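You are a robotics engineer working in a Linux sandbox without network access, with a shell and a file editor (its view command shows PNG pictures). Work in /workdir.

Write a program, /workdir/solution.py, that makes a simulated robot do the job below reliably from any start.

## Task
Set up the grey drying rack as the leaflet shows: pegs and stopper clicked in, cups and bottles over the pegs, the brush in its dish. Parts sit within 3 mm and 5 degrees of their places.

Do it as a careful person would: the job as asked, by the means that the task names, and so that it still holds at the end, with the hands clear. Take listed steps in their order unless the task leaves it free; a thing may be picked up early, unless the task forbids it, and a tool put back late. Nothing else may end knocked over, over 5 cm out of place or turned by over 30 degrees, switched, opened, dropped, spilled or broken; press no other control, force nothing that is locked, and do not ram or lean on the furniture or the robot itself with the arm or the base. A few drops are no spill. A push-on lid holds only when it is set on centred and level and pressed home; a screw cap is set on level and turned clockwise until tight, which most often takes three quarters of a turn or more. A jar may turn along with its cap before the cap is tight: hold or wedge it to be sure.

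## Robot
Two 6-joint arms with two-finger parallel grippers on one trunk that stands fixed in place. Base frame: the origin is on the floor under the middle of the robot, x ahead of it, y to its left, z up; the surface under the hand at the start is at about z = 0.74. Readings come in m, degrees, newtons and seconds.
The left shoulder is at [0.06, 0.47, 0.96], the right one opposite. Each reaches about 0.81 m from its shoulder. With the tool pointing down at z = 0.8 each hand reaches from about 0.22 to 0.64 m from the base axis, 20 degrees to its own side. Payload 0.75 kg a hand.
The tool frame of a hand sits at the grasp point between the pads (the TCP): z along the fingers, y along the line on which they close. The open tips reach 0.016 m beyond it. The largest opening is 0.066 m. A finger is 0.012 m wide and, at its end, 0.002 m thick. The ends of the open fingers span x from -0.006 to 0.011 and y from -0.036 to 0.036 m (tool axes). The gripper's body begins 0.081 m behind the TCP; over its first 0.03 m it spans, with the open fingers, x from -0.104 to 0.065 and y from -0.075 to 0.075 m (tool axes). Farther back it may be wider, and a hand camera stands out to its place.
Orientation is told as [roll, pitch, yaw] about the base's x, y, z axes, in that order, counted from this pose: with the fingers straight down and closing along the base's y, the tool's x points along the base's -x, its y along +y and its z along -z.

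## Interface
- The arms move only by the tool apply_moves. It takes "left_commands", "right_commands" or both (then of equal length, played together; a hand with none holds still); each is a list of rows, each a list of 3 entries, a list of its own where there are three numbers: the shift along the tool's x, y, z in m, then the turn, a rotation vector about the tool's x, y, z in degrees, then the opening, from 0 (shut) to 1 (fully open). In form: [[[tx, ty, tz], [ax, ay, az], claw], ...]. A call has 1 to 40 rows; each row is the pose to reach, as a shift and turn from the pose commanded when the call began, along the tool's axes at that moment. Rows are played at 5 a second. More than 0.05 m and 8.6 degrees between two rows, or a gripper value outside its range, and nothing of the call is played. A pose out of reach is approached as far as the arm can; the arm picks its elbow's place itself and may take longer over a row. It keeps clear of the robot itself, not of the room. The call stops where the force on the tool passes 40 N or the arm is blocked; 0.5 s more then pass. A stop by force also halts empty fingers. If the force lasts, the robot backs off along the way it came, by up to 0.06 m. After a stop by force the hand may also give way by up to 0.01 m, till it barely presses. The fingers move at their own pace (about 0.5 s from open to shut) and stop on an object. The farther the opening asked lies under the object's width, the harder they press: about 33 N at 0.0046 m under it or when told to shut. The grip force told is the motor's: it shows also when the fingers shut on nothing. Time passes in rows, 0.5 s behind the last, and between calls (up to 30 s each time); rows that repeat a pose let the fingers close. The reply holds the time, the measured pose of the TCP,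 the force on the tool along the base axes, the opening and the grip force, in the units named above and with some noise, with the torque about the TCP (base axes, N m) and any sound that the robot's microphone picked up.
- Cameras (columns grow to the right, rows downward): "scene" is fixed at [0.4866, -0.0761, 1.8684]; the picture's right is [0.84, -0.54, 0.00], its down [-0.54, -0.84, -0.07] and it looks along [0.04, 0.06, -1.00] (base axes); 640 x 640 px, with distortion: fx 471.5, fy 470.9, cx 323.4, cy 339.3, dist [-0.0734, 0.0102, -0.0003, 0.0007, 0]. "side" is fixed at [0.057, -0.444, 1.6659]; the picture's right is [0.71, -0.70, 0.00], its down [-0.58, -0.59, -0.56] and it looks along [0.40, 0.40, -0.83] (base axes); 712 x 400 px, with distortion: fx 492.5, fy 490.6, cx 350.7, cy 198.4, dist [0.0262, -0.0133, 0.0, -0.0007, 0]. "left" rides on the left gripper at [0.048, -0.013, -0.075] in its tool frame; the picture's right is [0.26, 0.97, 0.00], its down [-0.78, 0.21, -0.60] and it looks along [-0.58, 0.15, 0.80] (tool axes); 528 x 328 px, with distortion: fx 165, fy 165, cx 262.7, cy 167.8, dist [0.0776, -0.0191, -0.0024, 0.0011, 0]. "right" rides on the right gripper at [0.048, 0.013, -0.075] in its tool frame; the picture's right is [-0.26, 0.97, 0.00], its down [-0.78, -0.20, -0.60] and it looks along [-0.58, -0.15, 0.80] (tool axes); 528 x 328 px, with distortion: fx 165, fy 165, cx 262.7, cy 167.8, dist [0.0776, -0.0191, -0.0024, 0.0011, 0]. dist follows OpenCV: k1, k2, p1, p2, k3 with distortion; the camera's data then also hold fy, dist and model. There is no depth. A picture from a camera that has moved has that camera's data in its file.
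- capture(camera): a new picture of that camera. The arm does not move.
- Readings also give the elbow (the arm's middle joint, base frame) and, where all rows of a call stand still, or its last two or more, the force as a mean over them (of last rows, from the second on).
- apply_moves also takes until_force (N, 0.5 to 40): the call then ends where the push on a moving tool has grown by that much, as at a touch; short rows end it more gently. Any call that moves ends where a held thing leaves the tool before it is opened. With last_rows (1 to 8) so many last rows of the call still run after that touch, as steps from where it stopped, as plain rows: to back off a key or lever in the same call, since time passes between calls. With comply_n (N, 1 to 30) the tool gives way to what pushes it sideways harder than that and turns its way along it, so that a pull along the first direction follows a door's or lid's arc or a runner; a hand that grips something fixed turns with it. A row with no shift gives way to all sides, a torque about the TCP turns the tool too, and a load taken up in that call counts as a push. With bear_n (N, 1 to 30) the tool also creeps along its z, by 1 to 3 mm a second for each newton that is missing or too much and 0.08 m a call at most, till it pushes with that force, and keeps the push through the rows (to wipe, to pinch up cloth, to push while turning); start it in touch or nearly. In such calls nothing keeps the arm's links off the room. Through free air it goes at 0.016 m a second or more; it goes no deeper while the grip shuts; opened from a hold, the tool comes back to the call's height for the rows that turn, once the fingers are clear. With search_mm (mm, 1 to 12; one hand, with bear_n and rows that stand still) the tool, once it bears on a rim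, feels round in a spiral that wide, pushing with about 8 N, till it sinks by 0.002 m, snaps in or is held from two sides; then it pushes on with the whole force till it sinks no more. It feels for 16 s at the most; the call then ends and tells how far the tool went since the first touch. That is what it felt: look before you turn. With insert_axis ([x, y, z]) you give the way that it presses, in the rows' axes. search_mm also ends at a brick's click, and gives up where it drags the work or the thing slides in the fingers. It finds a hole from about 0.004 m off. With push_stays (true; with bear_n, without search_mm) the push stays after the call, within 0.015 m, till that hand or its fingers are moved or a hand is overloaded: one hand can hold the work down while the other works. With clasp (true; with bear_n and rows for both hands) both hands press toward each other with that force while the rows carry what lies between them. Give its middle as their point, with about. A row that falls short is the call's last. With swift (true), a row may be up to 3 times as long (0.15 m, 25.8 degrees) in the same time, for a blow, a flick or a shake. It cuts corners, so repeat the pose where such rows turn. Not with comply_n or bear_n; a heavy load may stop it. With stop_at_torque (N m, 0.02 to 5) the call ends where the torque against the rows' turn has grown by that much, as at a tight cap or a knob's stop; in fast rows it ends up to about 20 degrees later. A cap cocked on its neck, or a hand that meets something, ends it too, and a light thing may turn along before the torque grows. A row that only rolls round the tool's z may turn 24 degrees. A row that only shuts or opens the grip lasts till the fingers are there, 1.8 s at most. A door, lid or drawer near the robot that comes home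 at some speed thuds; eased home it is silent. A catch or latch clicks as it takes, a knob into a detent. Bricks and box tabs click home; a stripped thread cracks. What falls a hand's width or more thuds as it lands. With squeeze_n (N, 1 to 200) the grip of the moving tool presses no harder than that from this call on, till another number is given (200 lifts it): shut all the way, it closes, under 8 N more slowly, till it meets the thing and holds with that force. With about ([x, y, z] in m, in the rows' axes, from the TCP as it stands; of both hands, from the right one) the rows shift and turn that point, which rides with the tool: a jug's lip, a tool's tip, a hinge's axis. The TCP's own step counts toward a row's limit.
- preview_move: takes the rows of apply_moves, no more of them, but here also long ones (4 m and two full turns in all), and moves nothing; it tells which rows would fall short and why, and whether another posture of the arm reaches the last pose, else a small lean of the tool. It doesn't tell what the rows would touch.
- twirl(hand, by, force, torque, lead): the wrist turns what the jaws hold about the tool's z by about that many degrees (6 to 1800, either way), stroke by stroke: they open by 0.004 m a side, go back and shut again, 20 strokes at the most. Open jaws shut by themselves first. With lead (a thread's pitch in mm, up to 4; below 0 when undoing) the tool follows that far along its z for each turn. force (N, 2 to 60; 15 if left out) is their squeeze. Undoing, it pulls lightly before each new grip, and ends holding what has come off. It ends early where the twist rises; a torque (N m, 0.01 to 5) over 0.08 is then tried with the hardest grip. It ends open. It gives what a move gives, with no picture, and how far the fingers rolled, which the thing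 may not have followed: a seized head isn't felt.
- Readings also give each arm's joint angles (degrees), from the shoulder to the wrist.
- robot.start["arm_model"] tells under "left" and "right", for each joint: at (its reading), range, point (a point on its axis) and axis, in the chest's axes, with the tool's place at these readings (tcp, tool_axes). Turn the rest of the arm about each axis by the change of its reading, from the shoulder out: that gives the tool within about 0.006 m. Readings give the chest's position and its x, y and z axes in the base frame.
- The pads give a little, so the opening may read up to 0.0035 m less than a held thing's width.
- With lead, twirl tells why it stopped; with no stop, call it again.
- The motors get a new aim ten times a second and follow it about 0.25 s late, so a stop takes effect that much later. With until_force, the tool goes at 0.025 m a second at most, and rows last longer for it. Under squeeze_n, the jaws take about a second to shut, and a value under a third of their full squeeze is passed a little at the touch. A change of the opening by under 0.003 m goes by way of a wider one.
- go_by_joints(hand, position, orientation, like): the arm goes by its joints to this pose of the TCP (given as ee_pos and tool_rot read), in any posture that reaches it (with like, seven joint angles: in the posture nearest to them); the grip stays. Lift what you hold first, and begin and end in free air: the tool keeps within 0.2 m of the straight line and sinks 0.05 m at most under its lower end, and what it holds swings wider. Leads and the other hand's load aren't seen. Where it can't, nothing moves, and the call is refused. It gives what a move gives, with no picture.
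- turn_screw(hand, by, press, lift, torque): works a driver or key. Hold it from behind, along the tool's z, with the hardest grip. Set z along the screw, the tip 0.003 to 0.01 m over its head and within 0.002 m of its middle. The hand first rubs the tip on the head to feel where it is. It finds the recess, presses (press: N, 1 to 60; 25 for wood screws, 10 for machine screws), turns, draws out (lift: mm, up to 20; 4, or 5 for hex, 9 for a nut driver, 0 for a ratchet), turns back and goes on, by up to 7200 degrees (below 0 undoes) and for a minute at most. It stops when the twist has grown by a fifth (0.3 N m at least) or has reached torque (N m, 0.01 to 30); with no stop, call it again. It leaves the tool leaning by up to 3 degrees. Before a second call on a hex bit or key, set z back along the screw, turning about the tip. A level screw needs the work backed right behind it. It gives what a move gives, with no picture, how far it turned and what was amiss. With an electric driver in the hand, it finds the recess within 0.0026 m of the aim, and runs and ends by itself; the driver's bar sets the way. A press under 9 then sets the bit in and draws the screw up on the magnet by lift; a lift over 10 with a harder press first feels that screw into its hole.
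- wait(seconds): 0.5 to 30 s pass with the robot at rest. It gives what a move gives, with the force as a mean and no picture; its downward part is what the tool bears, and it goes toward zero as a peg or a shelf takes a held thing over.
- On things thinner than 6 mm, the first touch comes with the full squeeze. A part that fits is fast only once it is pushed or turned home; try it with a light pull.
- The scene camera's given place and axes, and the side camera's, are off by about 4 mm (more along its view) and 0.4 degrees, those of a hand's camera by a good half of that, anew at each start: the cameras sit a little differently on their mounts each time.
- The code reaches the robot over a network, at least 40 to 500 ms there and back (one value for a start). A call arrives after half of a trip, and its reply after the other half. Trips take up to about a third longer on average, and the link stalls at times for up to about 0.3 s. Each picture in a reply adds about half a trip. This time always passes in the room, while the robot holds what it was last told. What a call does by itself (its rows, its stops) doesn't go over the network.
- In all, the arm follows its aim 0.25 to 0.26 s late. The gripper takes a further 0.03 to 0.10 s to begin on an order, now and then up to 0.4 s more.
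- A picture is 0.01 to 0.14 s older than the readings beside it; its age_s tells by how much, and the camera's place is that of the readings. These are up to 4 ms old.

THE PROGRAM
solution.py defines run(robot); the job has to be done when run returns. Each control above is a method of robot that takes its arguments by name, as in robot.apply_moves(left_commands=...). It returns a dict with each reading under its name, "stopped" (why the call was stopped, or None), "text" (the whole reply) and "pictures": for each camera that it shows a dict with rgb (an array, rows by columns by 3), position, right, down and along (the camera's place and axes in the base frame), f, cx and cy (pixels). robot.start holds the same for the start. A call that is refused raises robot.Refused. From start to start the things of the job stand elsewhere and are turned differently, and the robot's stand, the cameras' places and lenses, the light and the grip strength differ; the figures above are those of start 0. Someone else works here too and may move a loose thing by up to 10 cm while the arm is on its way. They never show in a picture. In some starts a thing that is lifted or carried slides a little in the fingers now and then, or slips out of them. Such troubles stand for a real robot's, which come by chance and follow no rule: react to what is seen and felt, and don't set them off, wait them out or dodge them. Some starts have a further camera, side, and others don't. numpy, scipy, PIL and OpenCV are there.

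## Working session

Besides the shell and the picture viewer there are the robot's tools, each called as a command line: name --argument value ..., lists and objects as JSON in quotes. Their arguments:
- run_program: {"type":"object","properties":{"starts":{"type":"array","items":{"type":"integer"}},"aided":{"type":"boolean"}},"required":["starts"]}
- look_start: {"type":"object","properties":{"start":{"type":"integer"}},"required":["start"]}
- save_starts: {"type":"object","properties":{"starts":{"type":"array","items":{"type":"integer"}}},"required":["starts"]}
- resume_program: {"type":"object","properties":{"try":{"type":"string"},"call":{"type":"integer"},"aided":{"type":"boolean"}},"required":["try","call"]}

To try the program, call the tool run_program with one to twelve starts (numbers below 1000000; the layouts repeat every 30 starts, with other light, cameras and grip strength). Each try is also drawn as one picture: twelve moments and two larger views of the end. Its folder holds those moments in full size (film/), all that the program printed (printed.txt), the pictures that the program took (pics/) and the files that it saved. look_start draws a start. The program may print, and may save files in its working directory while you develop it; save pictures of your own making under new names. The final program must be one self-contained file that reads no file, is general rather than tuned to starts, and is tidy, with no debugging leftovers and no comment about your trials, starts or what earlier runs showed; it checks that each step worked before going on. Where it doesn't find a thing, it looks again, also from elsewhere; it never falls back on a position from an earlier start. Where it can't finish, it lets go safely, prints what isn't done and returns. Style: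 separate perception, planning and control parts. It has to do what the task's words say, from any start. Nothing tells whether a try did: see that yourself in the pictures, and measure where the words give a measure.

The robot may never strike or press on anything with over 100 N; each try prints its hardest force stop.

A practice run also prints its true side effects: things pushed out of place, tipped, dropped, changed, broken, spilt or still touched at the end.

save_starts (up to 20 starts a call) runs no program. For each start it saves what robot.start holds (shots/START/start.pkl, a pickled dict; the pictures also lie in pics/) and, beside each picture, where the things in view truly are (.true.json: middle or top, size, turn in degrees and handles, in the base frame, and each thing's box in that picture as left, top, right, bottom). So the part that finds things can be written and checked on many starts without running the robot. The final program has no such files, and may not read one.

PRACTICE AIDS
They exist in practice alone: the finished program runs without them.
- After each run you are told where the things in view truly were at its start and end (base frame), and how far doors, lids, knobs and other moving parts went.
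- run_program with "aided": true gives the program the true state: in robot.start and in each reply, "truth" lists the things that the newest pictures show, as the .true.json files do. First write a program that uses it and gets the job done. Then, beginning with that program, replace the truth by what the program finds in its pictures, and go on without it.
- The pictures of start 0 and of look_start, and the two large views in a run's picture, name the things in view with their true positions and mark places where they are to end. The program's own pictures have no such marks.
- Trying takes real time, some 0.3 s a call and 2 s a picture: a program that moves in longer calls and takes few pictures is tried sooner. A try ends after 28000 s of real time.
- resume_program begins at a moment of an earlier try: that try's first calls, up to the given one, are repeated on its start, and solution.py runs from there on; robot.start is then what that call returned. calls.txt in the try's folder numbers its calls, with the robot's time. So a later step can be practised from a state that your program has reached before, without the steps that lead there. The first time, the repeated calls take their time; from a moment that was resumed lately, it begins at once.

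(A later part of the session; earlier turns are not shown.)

```bash
cd /workdir && cat src/50_job.py src/40_control.py
```

```text
# ----------------------------------------------------------------------------
# The job
# ----------------------------------------------------------------------------

WORK_PLACE = Pose([0.39, -0.005, TABLE_Z + RACK_FLOOR])
MIDDLE_SPOTS = [(0.29, y) for y in (0.0, -0.04, 0.04, -0.07, 0.07)]
SIDE_SPOTS = [(0.31, 0.27), (0.31, 0.37), (0.26, 0.24), (0.33, 0.46)]
TOLERANCE = 0.0018
TRIES = 6


class Job:
    def __init__(self, robot):
        self.rig, self.world = Rig(robot), World()
        self.skills = Skills(self.rig, self.world)
        self.rack_home = None

    def do(self):
        rig, world, skills = self.rig, self.world, self.skills
        if self.rack_home is None:
            for arm in rig.arms:
                rig.go_by_joints(arm, skills.rest_pose(arm))
            self.persist(self.first_look)
            for arm in rig.arms:
                self.persist(skills.find_fingers, arm)
                self.persist(skills.calibrate, arm)
            self.rack_home = world.rack
            checkpoint(self, "ready")  # DEV
        if not world.fitted:
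            for shape in (DISH, BRUSH):
                self.persist(self.ferry, shape)
            checkpoint(self, "ferried")  # DEV
            self.persist(self.fetch_rack)
        while world.steps_left():
            checkpoint(self, "step %d" % len(world.fitted))  # DEV
            self.persist(self.fit_part, *world.steps_left()[0])
        checkpoint(self, "assembled")  # DEV
        self.persist(self.return_rack)

    def persist(self, step, *arguments):
        """Do a step, clearing up and trying again if it goes wrong."""
        for tries_left in range(TRIES - 1, -1, -1):
            try:
                return step(*arguments)
            except Trouble as trouble:
                note("TROUBLE", trouble)  # DEV
                print("trouble:", trouble)  # DEV
                if not tries_left:
                    raise
                self.recover()

    def recover(self):
        """Free the hands, take them out of the way and find the rack again."""
        rig, skills = self.rig, self.skills
        for _ in range(3):
            try:
                self.free_hands()
                skills.locate_rack()
                return
            except Trouble as trouble:
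                note("TROUBLE in recovery", trouble)  # DEV

    def free_hands(self):
        skills = self.skills
        load = skills.load
        if load and load.arm.gap > 0.5 * load.shape.grip_width:
            skills.put_on_table(load.source, load.plan.take_azimuth)
        skills.load = None
        for arm in self.rig.arms:
            if arm.pose.p[2] < 0.9:
                skills.open(arm)
                skills.move(arm, backed_off(arm.pose, 0.04), speed=STEADY)
            skills.park(arm)
            skills.open(arm)

    def first_look(self):
        view = self.skills.locate_rack()
        self.rig.gains["scene"] = grey_balance(view, self.world.rack)
        self.survey()

    def survey(self):
        missing = self.world.survey(self.rig.scene_view())
        note("survey: missing", [shape.name for shape in missing])  # DEV
        return missing

    def choose(self, shape, targets, lift, arms=None):
        """The loose part of a kind that is easiest to bring to one of some foot points: (thing, target, plan)."""
        self.survey()
        best = None
        for thing in sorted((thing for thing in self.world.loose if thing.shape is shape), key=lambda t: t.pose.p[0]):
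            for target in targets(thing):
                plan = plan_transfer(arms or self.rig.arms, shape, thing.pose.p, target, lift, self.world.obstacles(thing))
                if plan and (not best or plan.cost < best[2].cost):
                    best = thing, target, plan
                if best and best[2].cost < 2:
                    break
            if best and best[2].cost < 2:
                break
        if not best:
            raise Trouble(f"no {shape.name} is in sight and within reach")
        note("PLAN", shape.name, mm(best[0].pose.p), best[2].arm.side, best[2].tilt, round(best[2].take_azimuth), round(best[2].put_azimuth), "cost %.1f" % best[2].cost)  # DEV
        return best

    def set_aside(self, shape, spots, arms):
        thing, foot, plan = self.choose(shape, lambda thing: free_spots(shape, spots, self.world.loose_things(thing)),
                                        0.03, arms)
        self.skills.take(thing, plan)
        self.skills.put_on_table(foot, plan.put_azimuth)

    def ferry(self, shape):
        """Pass a part across the table to the right arm, which alone can reach its place on the rack."""
        rig = self.rig
        for _ in range(3):
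            if shape in self.survey():
                raise Trouble(f"the {shape.name} is not in sight")
            y = next(thing for thing in self.world.loose if thing.shape is shape).pose.p[1]
            if y < -0.2:
                return
            if y > 0.1:
                self.set_aside(shape, MIDDLE_SPOTS, [rig.left])
            else:
                self.set_aside(shape, [(x, -y) for x, y in SIDE_SPOTS], [rig.right])
        raise Trouble(f"the {shape.name} cannot be brought across")

    def fetch_rack(self):
        """Draw the rack to where both arms reach all of it."""
        world = self.world
        self.survey()
        for thing in world.loose:
            if in_way_of_rack(thing.shape, thing.pose, world.rack, WORK_PLACE):
                note("IN WAY", thing.shape.name)  # DEV
        if np.linalg.norm(world.rack.p - WORK_PLACE.p) > 0.015:
            self.skills.draw_rack(WORK_PLACE)
        if np.linalg.norm(world.rack.p - WORK_PLACE.p) > 0.025:
            raise Trouble("the rack has not come along")

    def return_rack(self):
        self.skills.push_rack(self.rack_home)
        if np.linalg.norm(self.world.rack.p - self.rack_home.p) > 0.03:
            raise Trouble("the rack is not back in its place")

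    def fit_part(self, shape, seat):
        world, skills = self.world, self.skills
        thing, _, plan = self.choose(shape, lambda thing: [world.rack.apply(seat.p)], WAY_IN[shape][0] + HOVER)
        skills.take(thing, plan)
        if shape in CLICK:
            self.click_in(plan, shape, seat)
        else:
            self.stand_on(plan, shape, seat)
        world.fitted.append((shape, seat))

    def click_in(self, plan, shape, seat):
        world, skills, arm = self.world, self.skills, plan.arm
        goal = skills.bring_over(seat)
        if not skills.start_in(goal):
            goal = skills.bring_over(seat)
            if not skills.start_in(goal):
                raise Trouble(f"the {shape.name} does not go on")
        offset = np.zeros(3)
        for _ in range(5):
            clicked = skills.press_home(arm, shape, world.rack.apply(seat.p), goal.R, offset)
            skills.open(arm)
            skills.move(arm, backed_off(goal, stand_off(shape, plan.tilt)), speed=STEADY)
            if clicked:
                return
            fit = skills.inspect(arm, shape, seat)
            offset = -0.003 * unit(world.rack.R @ fit.pose.axis * [1, 1, 0])
        raise Trouble(f"the {shape.name} does not click in")

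    def stand_on(self, plan, shape, seat):
        world, skills, arm = self.world, self.skills, plan.arm
        skills.set_down(skills.bring_over(seat))
        for _ in range(4):
            fit = skills.inspect(arm, shape, seat)
            if not fit.good(0.4, 20):
                raise Trouble(f"the {shape.name} is not on its place")
            if np.linalg.norm(fit.pose.p - seat.p) < TOLERANCE and fit.pose.lean < 2.5:
                return
            thing = Thing(shape, world.rack @ fit.pose)
            world.loose.append(thing)
            skills.take(thing, Transfer(0, arm, plan.tilt, [plan.put_azimuth] * 2), 0.005)
            skills.set_down(skills.bring_over(seat, False))
        raise Trouble(f"the {shape.name} does not sit right")


def run(robot):
    robot = spy(robot)  # DEV
    job = Job(robot)
    job = resumed(job)  # DEV
    try:
        job.do()
    except Trouble as trouble:
        job.recover()
        print(f"Stopped, because {trouble}.")
        print("Not done:", ", ".join(shape.name for shape, _ in job.world.steps_left()) or "putting the rack back")
# ----------------------------------------------------------------------------
# Control: soft arms with friction, steered by their readings
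# ----------------------------------------------------------------------------

SAG = np.radians([0.0, -1.27, -0.45, 0.0, 0.0, 0.0])    # command minus reading, midway through the slack
SLACK = np.radians([0.1, 0.68, 0.15, 0.08, 0.08, 0.08])
FAST, STEADY, SLOW = 0.16, 0.09, 0.03                   # metres a second
ROW_TIME = 0.2
CREEP = 0.4                                             # outwards, for each metre that it is held up


class Arm:
    """One arm: what it reads, what it was last told, and where it truly is."""

    def __init__(self, start, side):
        self.side, self.sign = side, 1 if side == "left" else -1
        self.chain = Chain(start, side)
        mount = self.reading(start).inverse() @ stated_pose(start["pictures"][side])
        self.calibration = Calibration(self.chain, mount)
        self.read(start)
        self.aim, self.sag, self.opening = self.q.copy(), SAG.copy(), 1.0

    def reading(self, reply):
        return Pose(reply[self.side + "_ee_pos"], axes_of_reading(reply[self.side + "_tool_rot"]))

    def read(self, reply):
        seed = np.radians(reply[self.side + "_joint angles"])[Chain.MOVING]
        self.q = self.chain.inverse(self.reading(reply), seed)
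        self.gap = reply[self.side + "_finger_gap"]

    @property
    def pose(self):
        return self.calibration.tool(self.q)

    def stretch(self, pose):
        return self.chain.stretch(pose.shifted(-self.calibration.values[10:13]))

    def reaches(self, pose):
        """Whether the pose lies within the joints' ranges, with the wrist bent the usual way."""
        seed = self.chain.rest.copy()
        seed[0] += np.radians(wrap(heading(pose.p - self.chain.shoulder) - heading(self.chain.tool.p - self.chain.shoulder))
                              ) * np.sign(self.chain.axes[0, 2])
        q = self.chain.inverse(pose, seed)
        return (np.all((q > self.chain.limits[:, 0] + 0.08) & (q < self.chain.limits[:, 1] - 0.08)) and q[4] > 0.15
                and np.abs(self.chain.forward(q)[0].step_to(pose)).max() < 1e-4)

    def aims_along(self, path):
        """Joint commands that lead through true poses, each joint's slack being taken up where it turns round."""
        q, lead, aims = self.q, self.aim - self.q, []
        for pose in path:
            target = self.calibration.joints_for(pose, q)
            sag = SAG + (self.sag - SAG) * np.exp(-np.abs(target - self.q).max() / 0.3)
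            lead = np.clip(lead + sag - self.sag + 12 * (target - q), sag - SLACK, sag + SLACK)
            aims.append(target + lead)
            q, self.sag = target, sag
        return aims

    def learn_slack(self, before, last_step):
        """After a free move, note where in its slack each joint has come to rest."""
        lead = self.aim - self.q
        moved = (np.abs(self.q - before) > 0.002) & ((self.q - before) * last_step > 0)
        self.sag = np.where(moved, lead - np.sign(last_step) * SLACK, np.clip(self.sag, lead - SLACK, lead + SLACK))

    def forget_command(self):
        """After a stop the robot has taken a new aim near where the arm is."""
        self.sag = SAG.copy()
        self.aim = self.q + SAG

    def rows_to(self, aims):
        base = self.chain.forward(self.aim)[0].inverse()
        steps = [base @ self.chain.forward(aim)[0] for aim in aims]
        return [[step.p.tolist(), np.degrees(rotvec(step.R)).tolist(), self.opening] for step in steps]


def timed(start, waypoints, speed):
    """One pose a row through the waypoints, starting and ending each leg gently."""
    poses = []
    for a, b in zip([start] + waypoints, waypoints):
        step = a.step_to(b)
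        length = max(np.linalg.norm(step[:3]), 0.3 * np.linalg.norm(step[3:]))
        if length > 0.0005 or b is waypoints[-1]:
            count = 1 + int(1.3 * length / (speed * ROW_TIME))
            t = np.arange(1, count + 1) / count
            poses += between(a, b, 0.4 * t + 0.6 * t * t * (3 - 2 * t))
    return poses


class Rig:
    """The robot's arms and cameras."""

    def __init__(self, robot):
        self.robot = robot
        self.left, self.right = self.arms = [Arm(robot.start, side) for side in ("left", "right")]
        self.gains = {}
        self.heard = ""

    def take_in(self, reply):
        for arm in self.arms:
            arm.read(reply)
        self.heard += reply["text"]

    def picture(self, camera):
        return self.robot.capture(camera=camera)["pictures"][camera]

    def scene_view(self, camera="scene"):
        view = View(self.picture(camera), gains=self.gains.get(camera, 1.0))
        for arm in self.arms:
            blind_arm(view, arm.chain, arm.q)
        return view

    def hand_view(self, arm):
        picture = self.picture(arm.side)
        arm.q = arm.chain.inverse(stated_pose(picture) @ arm.calibration.stated_mount.inverse(), arm.q)
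        view = View(picture, arm.calibration.camera(arm.q), self.gains.get(arm.side, 1.0))
        blind_fingers(view, arm.pose, arm.gap)
        return view

    def go_by_joints(self, arm, pose):
        self.take_in(self.robot.go_by_joints(hand=arm.side, position=pose.p.tolist(),
                                             orientation=reading_of_axes(pose.R).tolist()))
        arm.aim, arm.sag = arm.chain.inverse(pose, arm.q), SAG.copy()

    def play(self, aims, **options):
        """Play joint commands, given for each arm that moves; tell why it stopped, if it did."""
        count = max(map(len, aims.values()))
        aims = {arm: own + own[-1:] * (count - len(own)) for arm, own in aims.items()}
        aims = self.spaced(aims)
        for first in range(0, len(next(iter(aims.values()))), 40):
            part = {arm: own[first:first + 40] for arm, own in aims.items()}
            reply = self.robot.apply_moves(**{arm.side + "_commands": arm.rows_to(own) for arm, own in part.items()},
                                           **options)
            self.take_in(reply)
            for arm, own in part.items():
                arm.aim = own[-1]
            if reply["stopped"] or "short by" in reply["text"]:
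                for arm in part:
                    arm.forget_command()
                return reply["stopped"] or "out of reach"
        return None

    @staticmethod
    def spaced(aims):
        """The same commands, with rows put in where two lie too far apart for one step."""
        pieces = 1
        for arm, own in aims.items():
            poses = [arm.chain.forward(q)[0] for q in [arm.aim] + own]
            steps = np.array([a.step_to(b) for a, b in zip(poses, poses[1:])])
            size = np.maximum(np.linalg.norm(steps[:, :3], axis=1) / 0.046, np.linalg.norm(steps[:, 3:], axis=1) / 0.135)
            pieces = np.maximum(pieces, 1 + size.astype(int))
        return {arm: [a + (b - a) * (k + 1) / n for a, b, n in zip([arm.aim] + own, own, pieces) for k in range(n)]
                for arm, own in aims.items()}

    def move_together(self, routes, speed=FAST, free=True, **options):
        """Lead each given arm through its true waypoints; free tells that nothing will hold it up."""
        before = {arm: arm.q for arm in routes}
        paths = {arm: timed(arm.pose, waypoints, speed) for arm, waypoints in routes.items()}
        aims = {arm: arm.aims_along(path) for arm, path in paths.items()}
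        last = {arm: own[-1] - ([arm.aim] + own)[-2] for arm, own in aims.items()}
        stopped = self.play({arm: own + own[-1:] for arm, own in aims.items()}, **options)
        if free and not stopped:
            for arm in routes:
                arm.learn_slack(before[arm], last[arm])
        return stopped

    def move(self, arm, *waypoints, speed=FAST, **options):
        return self.move_together({arm: list(waypoints)}, speed, **options)

    def settle(self, arm, goal, across=0.001, height=0.002, tries=5):
        """Correct until the tool is this close to goal; tell whether it is."""
        for attempt in range(tries + 1):
            miss = arm.pose.step_to(goal)
            if np.hypot(*miss[:2]) < across and abs(miss[2]) < height and np.linalg.norm(miss[3:]) < 0.015:
                return True
            if attempt < tries:
                self.move(arm, goal, speed=SLOW)
        return False

    def bear_down(self, arm, goal, contact):
        """Aim at a goal that lies below a contact at the given height, allowing for the arm's outward creep."""
        inward = unit((arm.chain.shoulder - goal.p) * [1, 1, 0])
        return self.move(arm, goal.shifted(CREEP * max(contact - goal.p[2], 0) * inward), speed=SLOW, free=False)

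    def set_gap(self, arm, gap, **options):
        arm.opening = float(np.clip(gap / FULL_GAP, 0, 1))
        return self.play({arm: [arm.aim] * 3}, **options)
```

```bash
cd /workdir && cat src/20_vision.py src/22_things.py
```

```text
# ----------------------------------------------------------------------------
# Perception: pictures, outlines and model fitting
# ----------------------------------------------------------------------------

class View:
    """A picture together with its lens and the camera's pose (x right, y down, z along)."""

    def __init__(self, picture, pose=None, gains=(1.0, 1.0, 1.0)):
        self.rgb = np.asarray(picture["rgb"], np.float32) * np.asarray(gains, np.float32)
        self.height, self.width = self.rgb.shape[:2]
        self.focal = np.array([picture["f"], picture.get("fy", picture["f"])], float)
        self.centre = np.array([picture["cx"], picture["cy"]], float)
        self.dist = np.array(picture.get("dist", np.zeros(5)), float)
        self.pose = pose or stated_pose(picture)
        self.blind = np.zeros((self.height, self.width), np.uint8)
        self.likenesses = {}

    def likeness(self, colour):
        """How well each pixel falls within a colour's ranges, from 0 to 1; glare within a patch counts too."""
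        if colour not in self.likenesses:
            hsv = cv2.cvtColor(cv2.GaussianBlur(self.rgb, (0, 0), 0.6) / 255, cv2.COLOR_RGB2HSV)
            hue, saturation, value = np.moveaxis(hsv, -1, 0)
            first, last, palest, deepest, darkest = colour
            room = [((last - first) / 2 - np.abs(wrap(hue - (first + last) / 2))) / 4,
                    (saturation - palest) / 0.08, (deepest - saturation) / 0.08, (value - darkest) / 0.12]
            likeness = np.clip(np.minimum.reduce(room) + 0.5, 0, 1).astype(np.float32)
            if colour is not PALE:
                patches = np.zeros_like(self.blind)
                for outline in cv2.findContours((likeness > 0.5).astype(np.uint8), cv2.RETR_EXTERNAL,
                                                cv2.CHAIN_APPROX_SIMPLE)[0]:
                    if cv2.contourArea(outline) > 20:
                        cv2.fillConvexPoly(patches, cv2.convexHull(outline), 1)
                likeness[(patches > 0) & (value > 0.62) & (saturation < palest + 0.04)] = 1
            self.likenesses[colour] = likeness
        return self.likenesses[colour]

    def project(self, points, pose=None):
        pose = pose or self.pose
        local = (np.asarray(points, float) - pose.p) @ pose.R
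        xy = local[..., :2] / np.maximum(local[..., 2:], 1e-3)
        radius = np.maximum(np.linalg.norm(xy, axis=-1, keepdims=True), 1e-9)
        x, y = np.moveaxis(xy * np.minimum(1.0, 1.9 / radius), -1, 0)   # the lens model holds up to here
        k1, k2, p1, p2, k3 = self.dist
        r2 = x * x + y * y
        gain = 1 + r2 * (k1 + r2 * (k2 + r2 * k3))
        bent = np.stack([x * gain + 2 * p1 * x * y + p2 * (r2 + 2 * x * x),
                         y * gain + 2 * p2 * x * y + p1 * (r2 + 2 * y * y)], -1)
        return bent * np.clip(radius / 1.9, 1.0, 8.0) * self.focal + self.centre

    def rays(self, pixels):
        K = np.array([[self.focal[0], 0, self.centre[0]], [0, self.focal[1], self.centre[1]], [0, 0, 1]])
        flat = cv2.undistortPointsIter(np.asarray(pixels, float).reshape(-1, 1, 2), K, self.dist,
                                       None, None, (3, 30, 1e-8)).reshape(-1, 2)
        return unit(np.c_[flat, np.ones(len(flat))] @ self.pose.R.T)

    def on_plane(self, pixels, z):
        rays = self.rays(pixels)
        return self.pose.p + rays * ((z - self.pose.p[2]) / rays[:, 2:])

    def depth(self, points):
        return (np.asarray(points, float) - self.pose.p) @ self.pose.axis

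    def inside(self, pixels, margin=2):
        return np.all((pixels >= margin) & (pixels <= [self.width - 1 - margin, self.height - 1 - margin]), -1)

    def lookup(self, image, pixels):
        index = np.clip(np.rint(pixels).astype(int), 0, [self.width - 1, self.height - 1])
        return image[index[..., 1], index[..., 0]]

    def sample(self, pixels):
        """Colours at a two-dimensional array of pixels."""
        pixels = pixels.astype(np.float32)
        return cv2.remap(self.rgb, pixels[..., 0], pixels[..., 1], cv2.INTER_LINEAR,
                         borderMode=cv2.BORDER_REPLICATE)

    def fill(self, image, points, value):
        """Paint the convex hull of some points into an image."""
        if self.depth(points).max() > 0.005:
            hull = cv2.convexHull(np.rint(self.project(points) * 16).astype(np.int32))
            cv2.fillConvexPoly(image, hull, value, shift=4)


def stated_pose(picture):
    axes = np.array([picture["right"], picture["down"], picture["along"]], float).T
    return Pose(picture["position"], Rotation.from_matrix(axes).as_matrix())


def circle(radius, z, count=24):
    angle = np.linspace(0, 2 * np.pi, count, endpoint=False)
    return np.c_[radius * np.cos(angle), radius * np.sin(angle), np.full(count, z)]


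def draw_solid(view, image, shape, pose, value):
    rings = [pose.apply(circle(r, z)) for r, z in shape.profile]
    for lower, upper in zip(rings, rings[1:]):
        view.fill(image, np.vstack([lower, upper]), value)


def solid_outline(view, shape, pose, spacing=2.5):
    """Points of a turned solid that lie on its outline, and their outward normals, in its own frame."""
    eye = pose.inverse().apply(view.pose.p)
    away, facing = np.hypot(eye[0], eye[1]), np.arctan2(eye[1], eye[0])
    pitch = spacing * max(view.depth(pose.p + pose.axis * shape.height / 2), 0.05) / view.focal[0]
    profile = np.vstack([[0, shape.profile[0, 1]], shape.profile, [0, shape.profile[-1, 1]]])
    along = np.diff(profile, axis=0)
    faces = unit(np.c_[along[:, 1], -along[:, 0]])
    points, normals = [], []
    for (r, z), below, above in zip(profile[1:-1], faces, faces[1:]):
        if below[0] * above[1] - below[1] * above[0] <= 0:
            continue
        angle = np.linspace(0, 2 * np.pi, max(12, int(2 * np.pi * r / pitch)), endpoint=False)
        seen = [face[0] * (away * np.cos(angle) - r) + face[1] * (eye[2] - z) for face in (below, above)]
        edge = seen[0] * seen[1] < 0
        normal = unit(np.outer(np.abs(seen[1][edge]), below) + np.outer(np.abs(seen[0][edge]), above))
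        points.append(np.c_[np.full(edge.sum(), r), angle[edge], np.full(edge.sum(), z)])
        normals.append(normal)
    for (r, z), step, face in zip(profile, along, faces):
        if abs(face[0]) < 1e-6 or away < 1e-6:
            continue
        cosine = (r - face[1] * (eye[2] - z) / face[0]) / away
        if abs(cosine) < 1:
            count = max(1, int(np.hypot(*step) / pitch))
            share = (np.arange(count) + 0.5) / count
            for angle in (np.arccos(cosine), -np.arccos(cosine)):
                points.append(np.c_[r + share * step[0], np.full(count, angle), z + share * step[1]])
                normals.append(np.tile(face, (count, 1)))
    (r, angle, z), normals = np.vstack(points).T, np.vstack(normals)
    c, s = np.cos(angle + facing), np.sin(angle + facing)
    return np.c_[r * c, r * s, z], np.c_[normals[:, 0] * c, normals[:, 0] * s, normals[:, 1]]


class Marks:
    """Model points (in a body's frame) where the picture should show an edge, or a dark line of some width."""

    def __init__(self, view, pose, points, normals, contrast, line=0.0, weight=1.0):
        self.points, self.contrast, self.line, self.weight = points, np.array(contrast, np.float32), line, weight
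        world, outward = pose.apply(points), normals @ pose.R.T
        self.pixels = view.project(world)
        along = unit(np.cross(world - view.pose.p, outward))
        tangent = unit(view.project(world + 1e-4 * along) - self.pixels)
        across = np.c_[-tangent[:, 1], tangent[:, 0]]
        scale = np.sum(across * (view.project(world + 1e-4 * outward) - self.pixels), 1) / 1e-4
        self.across = across * np.sign(scale)[:, None]
        self.flank = np.clip(np.abs(scale) * line + 3, 4, 12).astype(int)
        self.keep((view.depth(world) > 0.02) & view.inside(self.pixels, 3) & (view.lookup(view.blind, self.pixels) == 0))

    def keep(self, chosen):
        self.points, self.pixels = self.points[chosen], self.pixels[chosen]
        self.across, self.flank = self.across[chosen], self.flank[chosen]
        return self

    def __len__(self):
        return len(self.points)

    def response(self, view, reach):
        """How well each place across each mark looks like it, in half-pixel steps up to reach."""
        margin = int(self.flank.max()) if self.line else 2
        steps = np.arange(-2 * reach - margin, 2 * reach + margin + 1) * 0.5
        line = self.pixels[:, None] + steps[None, :, None] * self.across[:, None]
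        side = np.c_[-self.across[:, 1], self.across[:, 0]][:, None]
        tone = (view.sample(line - side) + view.sample(line) + view.sample(line + side)) @ self.contrast.T / 3
        if not self.line:
            return ((tone[:, :-4] + tone[:, 1:-3] - tone[:, 3:-1] - tone[:, 4:]) / 2).max(2)
        row, middle, flank = np.arange(len(tone))[:, None], margin + np.arange(4 * reach + 1), self.flank[:, None]
        left, right = tone[row, middle - flank], tone[row, middle + flank]
        core = (tone[row, middle - flank // 3] + tone[row, middle] + tone[row, middle + flank // 3]) / 3
        return ((left + right) / 2 - core - 0.4 * np.abs(left - right)).max(2)

    def measure(self, view, reach):
        """Offset of the best match across each mark, and how far it can be trusted (0 to 1)."""
        score = self.response(view, reach)
        steps = (np.arange(score.shape[1]) - 2 * reach) * 0.5
        peak = np.zeros_like(score, bool)
        peak[:, 1:-1] = (score[:, 1:-1] >= score[:, :-2]) & (score[:, 1:-1] > score[:, 2:])
        rating = np.where(peak, np.sqrt(np.maximum(score, 0)) * np.exp(-0.5 * (steps / reach) ** 2), 0)
        best = np.clip(rating.argmax(1), 1, score.shape[1] - 2)
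        row = np.arange(len(score))
        left, top, right = score[row, best - 1], score[row, best], score[row, best + 1]
        fine = 0.5 * (left - right) / np.minimum(left - 2 * top + right, -1e-6)
        floor = 1.5 if self.line else 4.0
        trust = np.clip(top / floor - 1, 0, 3) / 3 * (rating[row, best] > 0)
        return steps[best] + 0.5 * np.clip(fine, -1, 1), trust


def solid_marks(view, shape, pose, cover=None, seat=None):
    """Marks on the visible outline of a solid; seat is its pose within a larger body at pose."""
    place = pose if seat is None else pose @ seat
    points, normals = solid_outline(view, shape, place)
    if seat is not None:
        points, normals = seat.apply(points), normals @ seat.R.T
    marks = Marks(view, pose, points, normals, shape.contrast)
    own = np.zeros_like(view.blind)
    draw_solid(view, own, shape, place, 1)
    marks.keep(view.lookup(own, marks.pixels + 1.8 * marks.across) == 0)
    if cover is not None:
        marks.keep(view.lookup(cover, marks.pixels) == 0)
    return marks


def cover_of(view, things, grow=2):
    """Mask of what the (shape, pose) pairs hide."""
    image = np.zeros_like(view.blind)
    for shape, pose in things:
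        if view.depth(pose.p + pose.axis * shape.height / 2) > 0.02:
            draw_solid(view, image, shape, pose, 1)
    return cv2.dilate(image, np.ones((2 * grow + 1, 2 * grow + 1), np.uint8))


def best_shift(view, groups, reach):
    """The shift in the picture, up to reach pixels, that lays most marks on fitting edges."""
    grid = np.arange(-reach, reach + 1.0)
    shifts = np.stack(np.meshgrid(grid, grid), -1).reshape(-1, 2)
    shifts = shifts[np.hypot(*shifts.T) <= reach]
    total = np.zeros(len(shifts))
    for marks in groups:
        if len(marks) and not marks.line:
            score = np.sqrt(np.clip(marks.response(view, reach), 0, 40))
            index = np.rint(2 * (marks.across @ shifts.T + reach)).astype(int)
            total += marks.weight * np.take_along_axis(score, index, 1).sum(0)
    return shifts[np.argmax(total * (1 - 0.1 * np.sum(shifts ** 2, 1) / reach ** 2))]


class Fit:
    """A fitted pose, with the share of its marks that the picture confirms and its information matrix."""

    def __init__(self, pose, support=0.0, count=0, information=None):
        self.pose, self.support, self.count = pose, support, count
        self.information = np.zeros((6, 6)) if information is None else information

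    def good(self, support=0.5, count=12):
        return self.support >= support and self.count >= count


def fit_pose(view, marks_at, prior, spread, search=0, reaches=(4, 3, 2, 2), begin=None):
    """Move a body from its prior pose until its marks lie on the picture's edges.

    marks_at(pose) lists its marks, spread holds the prior's six standard deviations, and
    search is how many pixels far to look for it first."""
    pose = begin or prior
    stiffness = np.diag(1.0 / np.asarray(spread, float) ** 2)

    def jacobian(world):
        here = view.project(world)
        moves = [np.tile(e, (len(world), 1)) for e in np.eye(3)] + [np.cross(e, world - pose.p) for e in np.eye(3)]
        return here, np.stack([(view.project(world + 1e-5 * m) - here) / 1e-5 for m in moves], -1)

    if search:
        groups = [m for m in marks_at(pose) if len(m)]
        if not groups:
            return Fit(pose)
        shift = best_shift(view, groups, search)
        J = jacobian(pose.apply(np.vstack([m.points for m in groups])))[1].mean(0)
        pose = pose.nudged(np.linalg.solve(25 * J.T @ J + stiffness, 25 * J.T @ shift))
    for reach in reaches:
        groups = [m for m in marks_at(pose) if len(m)]
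        if sum(map(len, groups)) < 6:
            return Fit(pose)
        offset, trust = (np.concatenate(x) for x in zip(*[m.measure(view, reach) for m in groups]))
        points, across = np.vstack([m.points for m in groups]), np.vstack([m.across for m in groups])
        found = np.vstack([m.pixels for m in groups]) + offset[:, None] * across
        weight = trust * np.concatenate([np.full(len(m), m.weight) for m in groups])
        for scale in (reach / 2, reach / 3, reach / 4):
            here, J = jacobian(pose.apply(points))
            miss = np.sum((found - here) * across, 1)
            J = np.einsum("ni,nij->nj", across, J)
            w = weight / (1 + (miss / scale) ** 2) ** 2 / EDGE_NOISE ** 2
            information = J.T @ (w[:, None] * J)
            pose = pose.nudged(np.linalg.solve(information + stiffness,
                                               J.T @ (w * miss) + stiffness @ pose.step_to(prior)))
    hits = (np.abs(miss) < 1.0) & (trust > 0.15)
    return Fit(pose, float(hits.mean()), int(hits.sum()), information)
def finger_sides(gap):
    return [(np.array([1, sign, 1]), np.array([0, sign * gap / 2, 0])) for sign in (-1, 1)]


def blind_fingers(view, tool, gap):
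    """Mark the part of a hand's picture that its own fingers hide."""
    for flip, shift in finger_sides(gap):
        for hull in FINGER_HULLS:
            view.fill(view.blind, tool.apply(hull * flip + shift), 1)
    view.blind = cv2.dilate(view.blind, np.ones((5, 5), np.uint8))


def finger_marks(view, pose, gap):
    """Marks on the straight edges of the wide open fingers."""
    points, normals = [], []
    eye = pose.inverse().apply(view.pose.p)
    for flip, shift in finger_sides(gap):
        corners = FINGER_EDGE * flip + shift
        for a, b, share in zip(corners, corners[1:], (np.linspace(0.1, 0.95, 20), np.linspace(0.3, 0.7, 3),
                                                      np.linspace(0.08, 0.8, 20))):
            normal = unit(np.cross(b - a, a - eye))
            normal *= np.sign(normal @ ((a + b) - (corners[0] + corners[3])))
            points.append(a + share[:, None] * (b - a))
            normals.append(np.tile(normal, (len(share), 1)))
    return [Marks(view, pose, np.vstack(points), np.vstack(normals), [DARK])]


def on_rack(xy, z=0.0):
    return Pose([xy[0], xy[1], z])


def rack_marks(view, pose, fixed, cover=None, ribs=True):
    """Marks of the rack; fixed lists the (shape, pose on the rack) of all that stands on it."""
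    placed = sorted(((shape, pose @ seat, seat) for shape, seat in fixed),
                    key=lambda item: np.linalg.norm((item[1].p - view.pose.p)[:2]))
    cover = np.zeros_like(view.blind) if cover is None else cover.copy()
    groups, far = [], view.depth(pose.p) > 0.5
    for shape, place, seat in placed:
        if view.depth(place.p) > 0.03 and view.inside(view.project(place.p), -40):
            if shape in FIRM or far and shape is not DRAIN:
                groups.append(solid_marks(view, shape, pose, cover, seat))
            cover |= cover_of(view, [(shape, place)])
    eye = pose.inverse().apply(view.pose.p)
    points, normals = [], []
    for across in (0, 1):
        for sign in (-1, 1):
            run = np.arange(-RACK_HALF[1 - across] + 0.015, RACK_HALF[1 - across] - 0.014, 0.008)
            side = np.zeros((len(run), 3))
            side[:, across], side[:, 1 - across] = sign * RACK_HALF[across], run
            side[:, 2] = -RACK_FLOOR if sign * eye[across] > RACK_HALF[across] else RACK_RIM
            points.append(side)
            normals.append(np.tile(sign * np.eye(3)[across], (len(run), 1)))
    lines = [Marks(view, pose, np.vstack(points), np.vstack(normals), [(-0.6, -0.4, 0.3)], weight=0.3)]
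    if ribs:
        x, y = np.meshgrid(np.linspace(-0.105, 0.105, 22), RIB_PITCH * np.arange(-12, 13))
        points = np.c_[x.ravel(), y.ravel(), np.zeros(x.size)]
        points = points[np.linalg.norm(points[:, :2] - RING_AT, axis=1) > 0.04]
        marks = Marks(view, pose, points, np.tile([0.0, 1.0, 0.0], (len(points), 1)), [BRIGHT], line=RIB_WIDTH)
        beside = view.project(pose.apply(marks.points + [0, RIB_PITCH, 0])) - marks.pixels
        lines.append(marks.keep(np.sum(beside * marks.across, 1) > 6))
    return groups + [marks.keep(view.lookup(cover, marks.pixels) == 0) for marks in lines]


def fit_solid(view, shape, guess, spread, search, cover=None, heights=(0.0,)):
    """The best fit of a turned solid, begun from some heights along its axis."""
    return max((fit_pose(view, lambda pose: [solid_marks(view, shape, pose, cover)], guess.shifted(height * guess.axis),
                         spread, search) for height in heights), key=lambda fit: fit.support)


def bright_spots(view, largest):
    """Pixels of small bright things, up to largest pixels across, on a dark ground."""
    grey = cv2.GaussianBlur(view.rgb.min(2), (0, 0), 0.8)
    ground = cv2.morphologyEx(grey, cv2.MORPH_OPEN, np.ones((largest, largest), np.uint8))
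    mask = (grey > 1.35 * ground + 12) & (view.blind == 0)
    count, _, stats, centres = cv2.connectedComponentsWithStats(mask.astype(np.uint8))
    w, h, area = stats[1:, 2], stats[1:, 3], stats[1:, 4]
    return centres[1:][(area >= 4) & (area > 0.5 * w * h) & (np.maximum(w, h) < 2.3 * np.minimum(w, h))]


def aim_at_studs(view, studs):
    """The turn of a roughly known camera that lays the given studs on bright spots; None if none does."""
    spots = bright_spots(view, 25)
    if len(spots) < 4:
        return None
    seen, wanted = view.rays(spots), unit(studs - view.pose.p)
    pairs = np.argwhere(wanted @ seen.T > np.cos(np.radians(12)))
    best, best_score = None, 3.5
    for index, (i, a) in enumerate(pairs):
        for j, b in pairs[:index]:
            if i != j and a != b and abs(angle_between(wanted[i], wanted[j]) - angle_between(seen[a], seen[b])) < 2.5:
                turn = Rotation.align_vectors(wanted[[i, j]], seen[[a, b]])[0]
                miss = np.linalg.norm(wanted[:, None] - turn.apply(seen), axis=2)
                score = np.exp(-(miss.min(1) / 0.035) ** 2).sum() - (turn.magnitude() / 0.2) ** 2
                if score > best_score:
                    near = miss.min(1) < 0.06
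                    best, best_score = (studs[near], spots[miss.argmin(1)[near]]), score
    if best is None:
        return None
    spread = np.r_[0.02, 0.02, 0.01, 0.1, 0.1, 0.1]
    step = least_squares(lambda s: np.r_[(view.project(best[0], view.pose.nudged(s * spread)) - best[1]).ravel(), s],
                         np.zeros(6), loss="soft_l1").x
    return view.pose.nudged(step * spread)
```

```bash
cd /workdir && cat src/23_scene.py src/25_calib.py src/27_world.py src/30_plan.py
```

```text
def table_mask(view):
    """The part of a picture in which things on the table can appear."""
    mask = np.zeros_like(view.blind)
    x, y = np.meshgrid(TABLE[:, 0], np.linspace(*TABLE[:, 1], 9))
    view.fill(mask, np.array([[a, b, z] for a, b in zip(x.ravel(), y.ravel()) for z in (TABLE_Z, TABLE_Z + 0.05)]), 1)
    return mask


def blobs(view, shape):
    """How much each pixel of the scene picture looks like the middle of this kind of thing."""
    size = max(shape.radius, 0.2 * shape.height) * view.focal[0] / view.depth([0.5, 0.0, TABLE_Z])
    if shape.colour is None:
        grey = cv2.GaussianBlur(view.rgb.min(2), (0, 0), 0.7)
        ground = cv2.morphologyEx(grey, cv2.MORPH_OPEN, np.ones((9, 9), np.uint8))
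        likeness = np.clip((grey - ground) / (ground + 10) - 0.1, 0, 0.8) * 2
    else:
        likeness = view.likeness(shape.colour)
    likeness = likeness * (view.blind == 0)
    return cv2.GaussianBlur(likeness, (0, 0), 0.55 * size) - cv2.GaussianBlur(likeness, (0, 0), 1.3 * size)


def agreement(view, shape, pose, cover=None):
    """By how much a thing's colour fills its silhouette more than the surroundings, and the share in sight."""
    body = np.zeros_like(view.blind)
    draw_solid(view, body, shape, pose, 1)
    clear = view.blind == 0 if cover is None else (view.blind == 0) & (cover == 0)
    width = 2 * int(2 + np.sqrt(body.sum()) / 12) + 1
    near = cv2.dilate(body, np.ones((3, 3), np.uint8))
    inner, outer = (body > 0) & clear, (cv2.dilate(near, np.ones((width, width), np.uint8)) > near) & clear
    if inner.sum() < 12 or outer.sum() < 6:
        return 0.0, 0.0
    likeness = view.likeness(shape.colour)
    return float(likeness[inner].mean() - likeness[outer].mean()), float(inner.sum() / body.sum())


def fit_standing(view, shape, guess, doubt, search, cover=None):
    """Fit an upright thing whose place on the table is known to within doubt."""
    return fit_solid(view, shape, guess, [doubt, doubt, 0.0005, 1e-4, 1e-4, 1e-4], search, cover)


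def candidates(view, shape, count):
    """Pixels of the scene picture where things of this kind may be, the likeliest first."""
    score = blobs(view, shape) * table_mask(view)
    rows, columns = np.nonzero((score == cv2.dilate(score, np.ones((9, 9), np.uint8))) & (score > 0.06))
    order = np.argsort(-score[rows, columns])[:count]
    return np.c_[columns, rows][order].astype(float)


def find_standing(view, shape, count, cover, ground_at):
    """Upright things of one kind in the scene picture, as (rating, pose) pairs; ratings are above zero."""
    found = []
    for pixel in candidates(view, shape, 2 * count + 4):
        if view.lookup(cover, pixel):
            continue
        xy = view.on_plane(pixel, TRAY_Z + shape.height / 2)[0, :2]
        fit = fit_standing(view, shape, Pose([*xy, ground_at(xy)]), 0.02, 9, cover)
        filled, in_sight = agreement(view, shape, fit.pose, cover)
        rating = filled + fit.support - (1.2 if shape.colour is PALE else 0.9)
        if in_sight > 0.6 and filled > 0.25 and fit.support > 0.4 and rating > 0 and fit.pose.p[0] < TABLE[1, 0]:
            found.append((rating, fit.pose))
    return found


def find_rack(view, fixed):
    """The rack's pose in the scene picture, from the pattern of what stands on it; None if it is not there."""
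    step, margin = 0.003, 60
    xs, ys = np.arange(0.27, 0.66, step), np.arange(-0.2, 0.2, step)
    x, y = np.meshgrid(xs[0] + step * np.arange(-margin, len(xs) + margin),
                       ys[0] + step * np.arange(-margin, len(ys) + margin), indexing="ij")
    fixed = [(shape, seat) for shape, seat in fixed if shape is not DRAIN]
    maps = {}
    for shape, seat in fixed:
        if shape not in maps:
            z = TABLE_Z + RACK_FLOOR + seat.p[2] + 0.6 * shape.height
            pixels = view.project(np.stack([x, y, np.full_like(x, z)], -1))
            maps[shape] = np.clip(view.lookup(cv2.dilate(blobs(view, shape), None), pixels) / 0.3, -0.2, 1)
    best, place = 0.0, None
    for yaw in np.arange(-36, 37, 2.0):
        total = np.zeros((len(xs), len(ys)))
        for shape, seat in fixed:
            i, j = margin + np.rint((rot_z(yaw) @ seat.p)[:2] / step).astype(int)
            total += maps[shape][i:i + len(xs), j:j + len(ys)]
        i, j = np.unravel_index(total.argmax(), total.shape)
        if total[i, j] > best:
            best, place = total[i, j], Pose([xs[i], ys[j], TABLE_Z + RACK_FLOOR], rot_z(yaw))
    return place if best > 0.4 * len(fixed) else None


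def fit_rack(view, guess, fixed, doubt, search, cover=None, ribs=True):
    """Fit the rack, lying flat, whose place is known to within doubt."""
    spread = [doubt, doubt, 0.001, 0.003, 0.003, 6 * doubt]
    fit = fit_pose(view, lambda pose: rack_marks(view, pose, fixed, cover, False), guess, spread, search, (4, 3))
    return fit_pose(view, lambda pose: rack_marks(view, pose, fixed, cover, ribs), guess, spread, 0, (3, 2, 2), fit.pose)


def grey_balance(view, rack):
    """The gains that give the bare rack's floor its true colour."""
    x, y = np.meshgrid(np.linspace(-0.11, 0.11, 30), np.linspace(-0.15, 0.15, 40))
    pixels = view.project(rack.apply(np.stack([x, y, np.zeros_like(x)], -1)))
    return RACK_GREY / np.median(view.sample(pixels)[view.inside(pixels) & (view.lookup(view.blind, pixels) == 0)], 0)


def blind_arm(view, chain, q):
    """Mark what an arm hides from a fixed camera."""
    ball = np.vstack([circle(0.05, z, 8) for z in (-0.03, 0.03)])
    tool, joints = chain.forward(q)[0], chain.joint_places(q)
    for a, b in ((joints[1], joints[2]), (joints[2], joints[4]), (joints[4], tool.p - 0.1 * tool.axis)):
        view.fill(view.blind, np.vstack([a + ball, b + ball]), 1)
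    for low, high in HAND_BOXES + [((-0.025, -0.06, -0.08), (0.025, 0.06, 0.016))]:
        view.fill(view.blind, tool.apply(box_corners(np.array(low) - 0.012, np.array(high) + 0.012)), 1)
class Calibration:
    """Where an arm's tool and camera truly are, given what its motors read.

    The unknowns are the joints' zeros, their give under the arm's weight, the place of the
    base and the turn of the camera on its mount. Each sighting of a known body refines them."""

    SPREAD = np.r_[np.radians([1.5, 1.0, 1.0, 2.5, 2.5, 2.5]), 0.02, 0.04, 0.1, 0.1,
                   0.010, 0.010, 0.002, np.radians([0.3, 0.3, 0.3])]
    PLAY = np.r_[0.0006, 0.0006, 0.0006, np.radians([0.15, 0.15, 0.15])]

    def __init__(self, chain, mount):
        self.chain, self.stated_mount, self.mount = chain, mount, mount
        self.values = np.zeros(len(self.SPREAD))
        self.sightings = []

    def afresh(self):
        """A calibration that knows only where the camera is mounted."""
        fresh = Calibration(self.chain, self.stated_mount)
        fresh.mount = self.mount
        return fresh

    def _load(self, q):
        tool, J = self.chain.forward(q)
        return J.T @ np.r_[-UP, np.cross(-0.1 * tool.axis, -UP)]

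    def _solve(self, q, load):
        """True tool pose, true camera pose, and the Jacobian of the joints."""
        give = np.r_[0, self.values[6:10], 0] * load
        tool, J = self.chain.forward(q + self.values[:6] + give)
        tool = tool.shifted(self.values[10:13])
        return tool, (tool @ self.mount) @ Pose(R=rot(self.values[13:])), J

    def tool(self, q):
        return self._solve(q, self._load(q))[0]

    def camera(self, q):
        return self._solve(q, self._load(q))[1]

    def joints_for(self, goal, seed):
        """The readings at which the tool is truly at goal."""
        q = self.chain.inverse(goal.shifted(-self.values[10:13]), seed) - self.values[:6]
        return q - np.r_[0, self.values[6:10], 0] * self._load(q)

    def learn(self, q, camera, fit, truth, doubt):
        """Take in a fit, made from the given camera pose, of a body that is within doubt of truth."""
        blur = np.diag(np.asarray(doubt, float) ** 2)
        lever = fit.pose.p - camera.p
        carry = np.block([[np.eye(3), np.cross(lever, np.eye(3))], [np.zeros((3, 3)), np.eye(3)]])
        blur += carry @ np.diag(self.PLAY ** 2) @ carry.T
        weight = fit.information @ np.linalg.inv(np.eye(6) + blur @ fit.information)
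        self.sightings.append((q, self._load(q), camera.inverse() @ fit.pose, truth, weight))
        for _ in range(2):
            normal = np.diag(self.SPREAD ** -2.0)
            pull = -normal @ self.values
            for q, load, seen, truth, weight in self.sightings:
                tool, camera, J = self._solve(q, load)
                body = camera @ seen
                J = np.vstack([J[:3] + np.cross(J[3:].T, body.p - tool.p).T, J[3:]])
                turn = np.vstack([np.cross(camera.R.T, body.p - camera.p).T, camera.R])
                A = np.c_[J, (J * load)[:, 1:5], np.eye(6)[:, :3], turn]
                miss = body.step_to(truth)
                damping = 1 / (1 + (miss @ weight @ miss / 40) ** 2) if len(self.sightings) > 3 else 1.0
                normal += damping * A.T @ weight @ A
                pull += damping * A.T @ weight @ miss
            self.values += np.linalg.solve(normal, pull)
class Thing:
    """A loose part, where it was last seen."""

    def __init__(self, shape, pose):
        self.shape, self.pose = shape, pose


class World:
    """What is known of the table: the rack, what is on it, and the parts still loose."""

    def __init__(self):
        self.rack = None
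        self.fitted = []
        self.loose = []

    def place_rack(self, pose):
        self.rack = Pose([*pose.p[:2], TABLE_Z + RACK_FLOOR], rot_z(pose.yaw))

    def on_rack(self):
        """The (shape, pose on the rack) of all that can be seen standing on it."""
        layers = [(STUD, on_rack(xy)) for xy in STUDS] + [(DRAIN, on_rack(DRAIN_AT))] + self.fitted
        return [(shape, seat) for k, (shape, seat) in enumerate(layers)
                if not any(np.linalg.norm((seat.p - other.p)[:2]) < 0.01 and above.radius > shape.radius
                           for above, other in layers[k + 1:])]

    def loose_things(self, but=None):
        return [(thing.shape, thing.pose) for thing in self.loose if thing is not but]

    def obstacles(self, but=None):
        return [(shape, self.rack @ seat) for shape, seat in self.on_rack()] + self.loose_things(but)

    def ground_at(self, xy):
        if np.all(np.abs(self.rack.inverse().apply([*xy, 0])[:2]) < RACK_HALF):
            return TABLE_Z + RACK_FLOOR
        return TRAY_Z if xy[0] > 0.39 and abs(xy[1]) > 0.19 else TABLE_Z

    def steps_left(self):
        return [(shape, Pose(place)) for shape, place in LEAFLET
                if not any(shape is other and np.allclose(place, seat.p) for other, seat in self.fitted)]

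    def survey(self, view):
        """Find the loose parts afresh in a scene picture, keeping those that the arms hide; list the missing."""
        wanted = [shape for shape, _ in self.steps_left()]
        cover = cover_of(view, [(shape, self.rack @ seat) for shape, seat in self.fitted], 1)
        found = [(rating, Thing(shape, pose)) for shape in dict.fromkeys(wanted)
                 for rating, pose in find_standing(view, shape, wanted.count(shape), cover, self.ground_at)]
        found += [(0.1, thing) for thing in self.loose if agreement(view, thing.shape, thing.pose, cover)[1] < 0.7]
        self.loose = []
        for rating, thing in sorted(found, key=lambda item: -item[0] * item[1].shape.radius ** 2):
            if thing.shape in wanted and not any(
                    np.linalg.norm((thing.pose.p - other.pose.p)[:2]) < thing.shape.radius + other.shape.radius - 0.008
                    for other in self.loose):
                wanted.remove(thing.shape)
                self.loose.append(thing)
        return wanted


def nearer_than(view, pose, things):
    """Those of the things that may stand in front of a pose."""
    away = lambda p: np.linalg.norm((p.p - view.pose.p)[:2])
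    return [(shape, other) for shape, other in things if away(other) < away(pose)]
# ----------------------------------------------------------------------------
# Planning: grasps and paths that are within reach and clear of things
# ----------------------------------------------------------------------------

LONGEST_STRETCH = 0.594
EASY_STRETCH = 0.565
HOVER = 0.012


def edge_points(corners, spacing):
    """Points spread over the lines between all pairs of corners."""
    points = np.vstack([np.linspace(a, b, 2 + int(np.linalg.norm(b - a) / spacing))
                        for i, a in enumerate(corners) for b in corners[:i]])
    return points[np.unique(np.rint(points / spacing), axis=0, return_index=True)[1]]


FINGER_POINTS = np.vstack([edge_points(hull, 0.008) for hull in FINGER_HULLS] + FINGER_HULLS)
BODY_POINTS = np.vstack([np.vstack([edge_points(box_corners(*box), 0.014), box_corners(*box)]) for box in HAND_BOXES])


def hand_points(gap):
    return np.vstack([BODY_POINTS] + [FINGER_POINTS * flip + shift for flip, shift in finger_sides(gap)])


def solid_points(shape):
    heights = np.union1d(shape.profile[:, 1], np.arange(0, shape.height, 0.015))
    return np.vstack([circle(np.interp(z, *shape.profile.T[::-1]), z, 12) for z in heights])


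def distance_to_things(points, things):
    """The least distance from some points to the (shape, pose) pairs; zero where they touch."""
    least, low, high = 1.0, points.min(0), points.max(0)
    for shape, pose in things:
        middle = pose.p + pose.axis * shape.height / 2
        if np.linalg.norm(middle - np.clip(middle, low, high)) > np.hypot(shape.radius, shape.height / 2) + 0.04:
            continue
        local = pose.inverse().apply(points)
        r, z = np.hypot(local[:, :1], local[:, 1:2]), local[:, 2:]
        lower, upper = shape.profile[:-1], shape.profile[1:]
        beside = np.maximum(r - np.maximum(lower[:, 0], upper[:, 0]), 0)
        beyond = np.maximum(np.maximum(z - upper[:, 1], lower[:, 1] - z), 0)
        least = min(least, float(np.hypot(beside, beyond).min()))
    return least


def distance_to_room(points):
    """The least distance from some points to the robot's platform and the leaflet, less a margin."""
    x, y, z = points.T
    platform = np.maximum(x - PLATFORM_EDGE, z - PLATFORM_Z)
    leaflet = np.maximum((LEAFLET_FOOT + LEAFLET_SLOPE * (z - TABLE_Z) - x) * 0.86, np.abs(y) - 0.24)
    return float(min(platform.min(), leaflet.min())) - 0.008


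def room_for(points, poses, things):
    """The least clearance of points that ride with the tool through some poses."""
    placed = [pose.apply(points) for pose in poses]
    return min(min(distance_to_things(p, things), distance_to_room(p)) for p in placed)


def between(a, b, shares):
    step = a.step_to(b)
    return [a.nudged(share * step) for share in shares]


def along(waypoints, spacing=0.02):
    """Poses close together on the straight lines through some waypoints."""
    poses = []
    for a, b in zip(waypoints, waypoints[1:]):
        step = a.step_to(b)
        count = 1 + int((np.linalg.norm(step[:3]) + 0.1 * np.linalg.norm(step[3:])) / spacing)
        poses += between(a, b, np.arange(1, count + 1) / count)
    return poses


def backed_off(pose, distance):
    return pose.shifted(-distance * pose.axis)


def grasp_pose(shape, foot, azimuth, tilt):
    """The tool's pose for holding an upright thing whose foot is at the given point."""
    R = tool_axes(azimuth, tilt)
    return Pose(foot + shape.grip_height * UP - R @ [PAD_MIDDLE, 0, shape.grip_depth], R)


def stand_off(shape, tilt):
    """How far back from its grasp the fingertips are clear of a thing."""
    c, s = np.cos(np.radians(tilt)), np.sin(np.radians(tilt))
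    over = (shape.height - shape.grip_height + 0.014) / c
    return 0.018 - shape.grip_depth + min(over, (shape.radius + 0.014) / max(s, 0.01))


def best_azimuth(arm, shape, foot, tilt, lift, things):
    """The cheapest way for an arm to hold an upright thing at this tilt: (cost, azimuth), or None."""
    outward = heading(foot - arm.chain.shoulder)
    points, best = hand_points(FULL_GAP), None
    for turn in (0, -15, 15, -30, 30, -50, 50, -70, 70, -90, 90):
        cost = (turn / 45) ** 2
        if best and best[0] <= cost:
            break
        grasp = grasp_pose(shape, foot, outward + turn, tilt)
        poses = [grasp, backed_off(grasp, stand_off(shape, tilt) / 2), grasp.raised(lift)]
        stretch = max(map(arm.stretch, poses))
        if stretch > LONGEST_STRETCH or not arm.reaches(grasp):
            continue
        room = room_for(points, poses, things)
        if room > 0.003:
            cost += (max(stretch - EASY_STRETCH, 0) / 0.02) ** 2 + (max(0.016 - room, 0) / 0.006) ** 2
            if not best or cost < best[0]:
                best = (cost, outward + turn)
    return best


class Transfer:
    """How one arm takes an upright thing from one place to another."""

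    def __init__(self, cost, arm, tilt, azimuths):
        self.cost, self.arm, self.tilt = cost, arm, tilt
        self.take_azimuth, self.put_azimuth = azimuths


def plan_transfer(arms, shape, source, target, lift, things):
    """The cheapest Transfer between two foot points, or None; lift is how far it is lowered at the end."""
    best = None
    for arm in arms:
        for tilt in (20, 15, 25, 10, 30, 35, 0, 40, 45, 50, 55):
            cost = ((tilt - 18) / 20) ** 2
            if best and best.cost <= cost:
                continue
            put = best_azimuth(arm, shape, target, tilt, lift, things)
            take = put and best_azimuth(arm, shape, source, tilt, 0.05, things)
            if take and (not best or cost + put[0] + take[0] < best.cost):
                best = Transfer(cost + put[0] + take[0], arm, tilt, (take[1], put[1]))
    return best


def free_spots(shape, spots, things):
    """Those of some places on the table where a thing can stand well clear of the others."""
    feet = [np.array([x, y, TABLE_Z]) for x, y in spots]
    return [foot for foot in feet if distance_to_things(solid_points(shape) + foot, things) > 0.035]


def in_way_of_rack(shape, pose, start, goal):
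    """Whether the rack would meet a thing as it slides from start to goal."""
    return any(np.all(np.abs(rack.inverse().apply(pose.p)[:2]) < RACK_HALF + shape.radius + [0.025, 0.005])
               for rack in along([start, goal])) and pose.p[2] < TRAY_Z - 0.002


def within_reach(arm, pose):
    """The pose, drawn towards the shoulder as far as its reach demands."""
    inward = unit((arm.chain.shoulder - pose.p) * [1, 1, 0])
    while arm.stretch(pose) > LONGEST_STRETCH + 0.002 and pose.p[2] < 1.3:
        pose = pose.shifted(0.002 * inward)
    return pose


def plan_route(arm, start, goal, points, lowest, things):
    """Waypoints from start to goal, up, across and down, no higher than clearance demands.

    points ride with the tool; none of them may cross below the height lowest."""
    floor = lowest - min(pose.apply(points)[:, 2].min() - pose.p[2] for pose in between(start, goal, (0, 0.5, 1)))
    ends = min(room_for(points, [start, goal], things), 0.02)
    best, best_room = None, -1.0
    for height in floor + np.arange(0, 0.21, 0.015):
        over = [within_reach(arm, pose.raised(max(height - pose.p[2], 0))) for pose in (start, goal)]
        crossing = along(over)
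        away = [pose for pose in crossing if min(np.linalg.norm(pose.p - end.p) for end in over) > 0.04]
        room = min(room_for(points, over + crossing, things) + 0.02 - ends, room_for(points, away, things) if away else 1)
        if room > best_room + 0.001:
            best, best_room = over + [goal], room
        if room > 0.018:
            break
    return best
```

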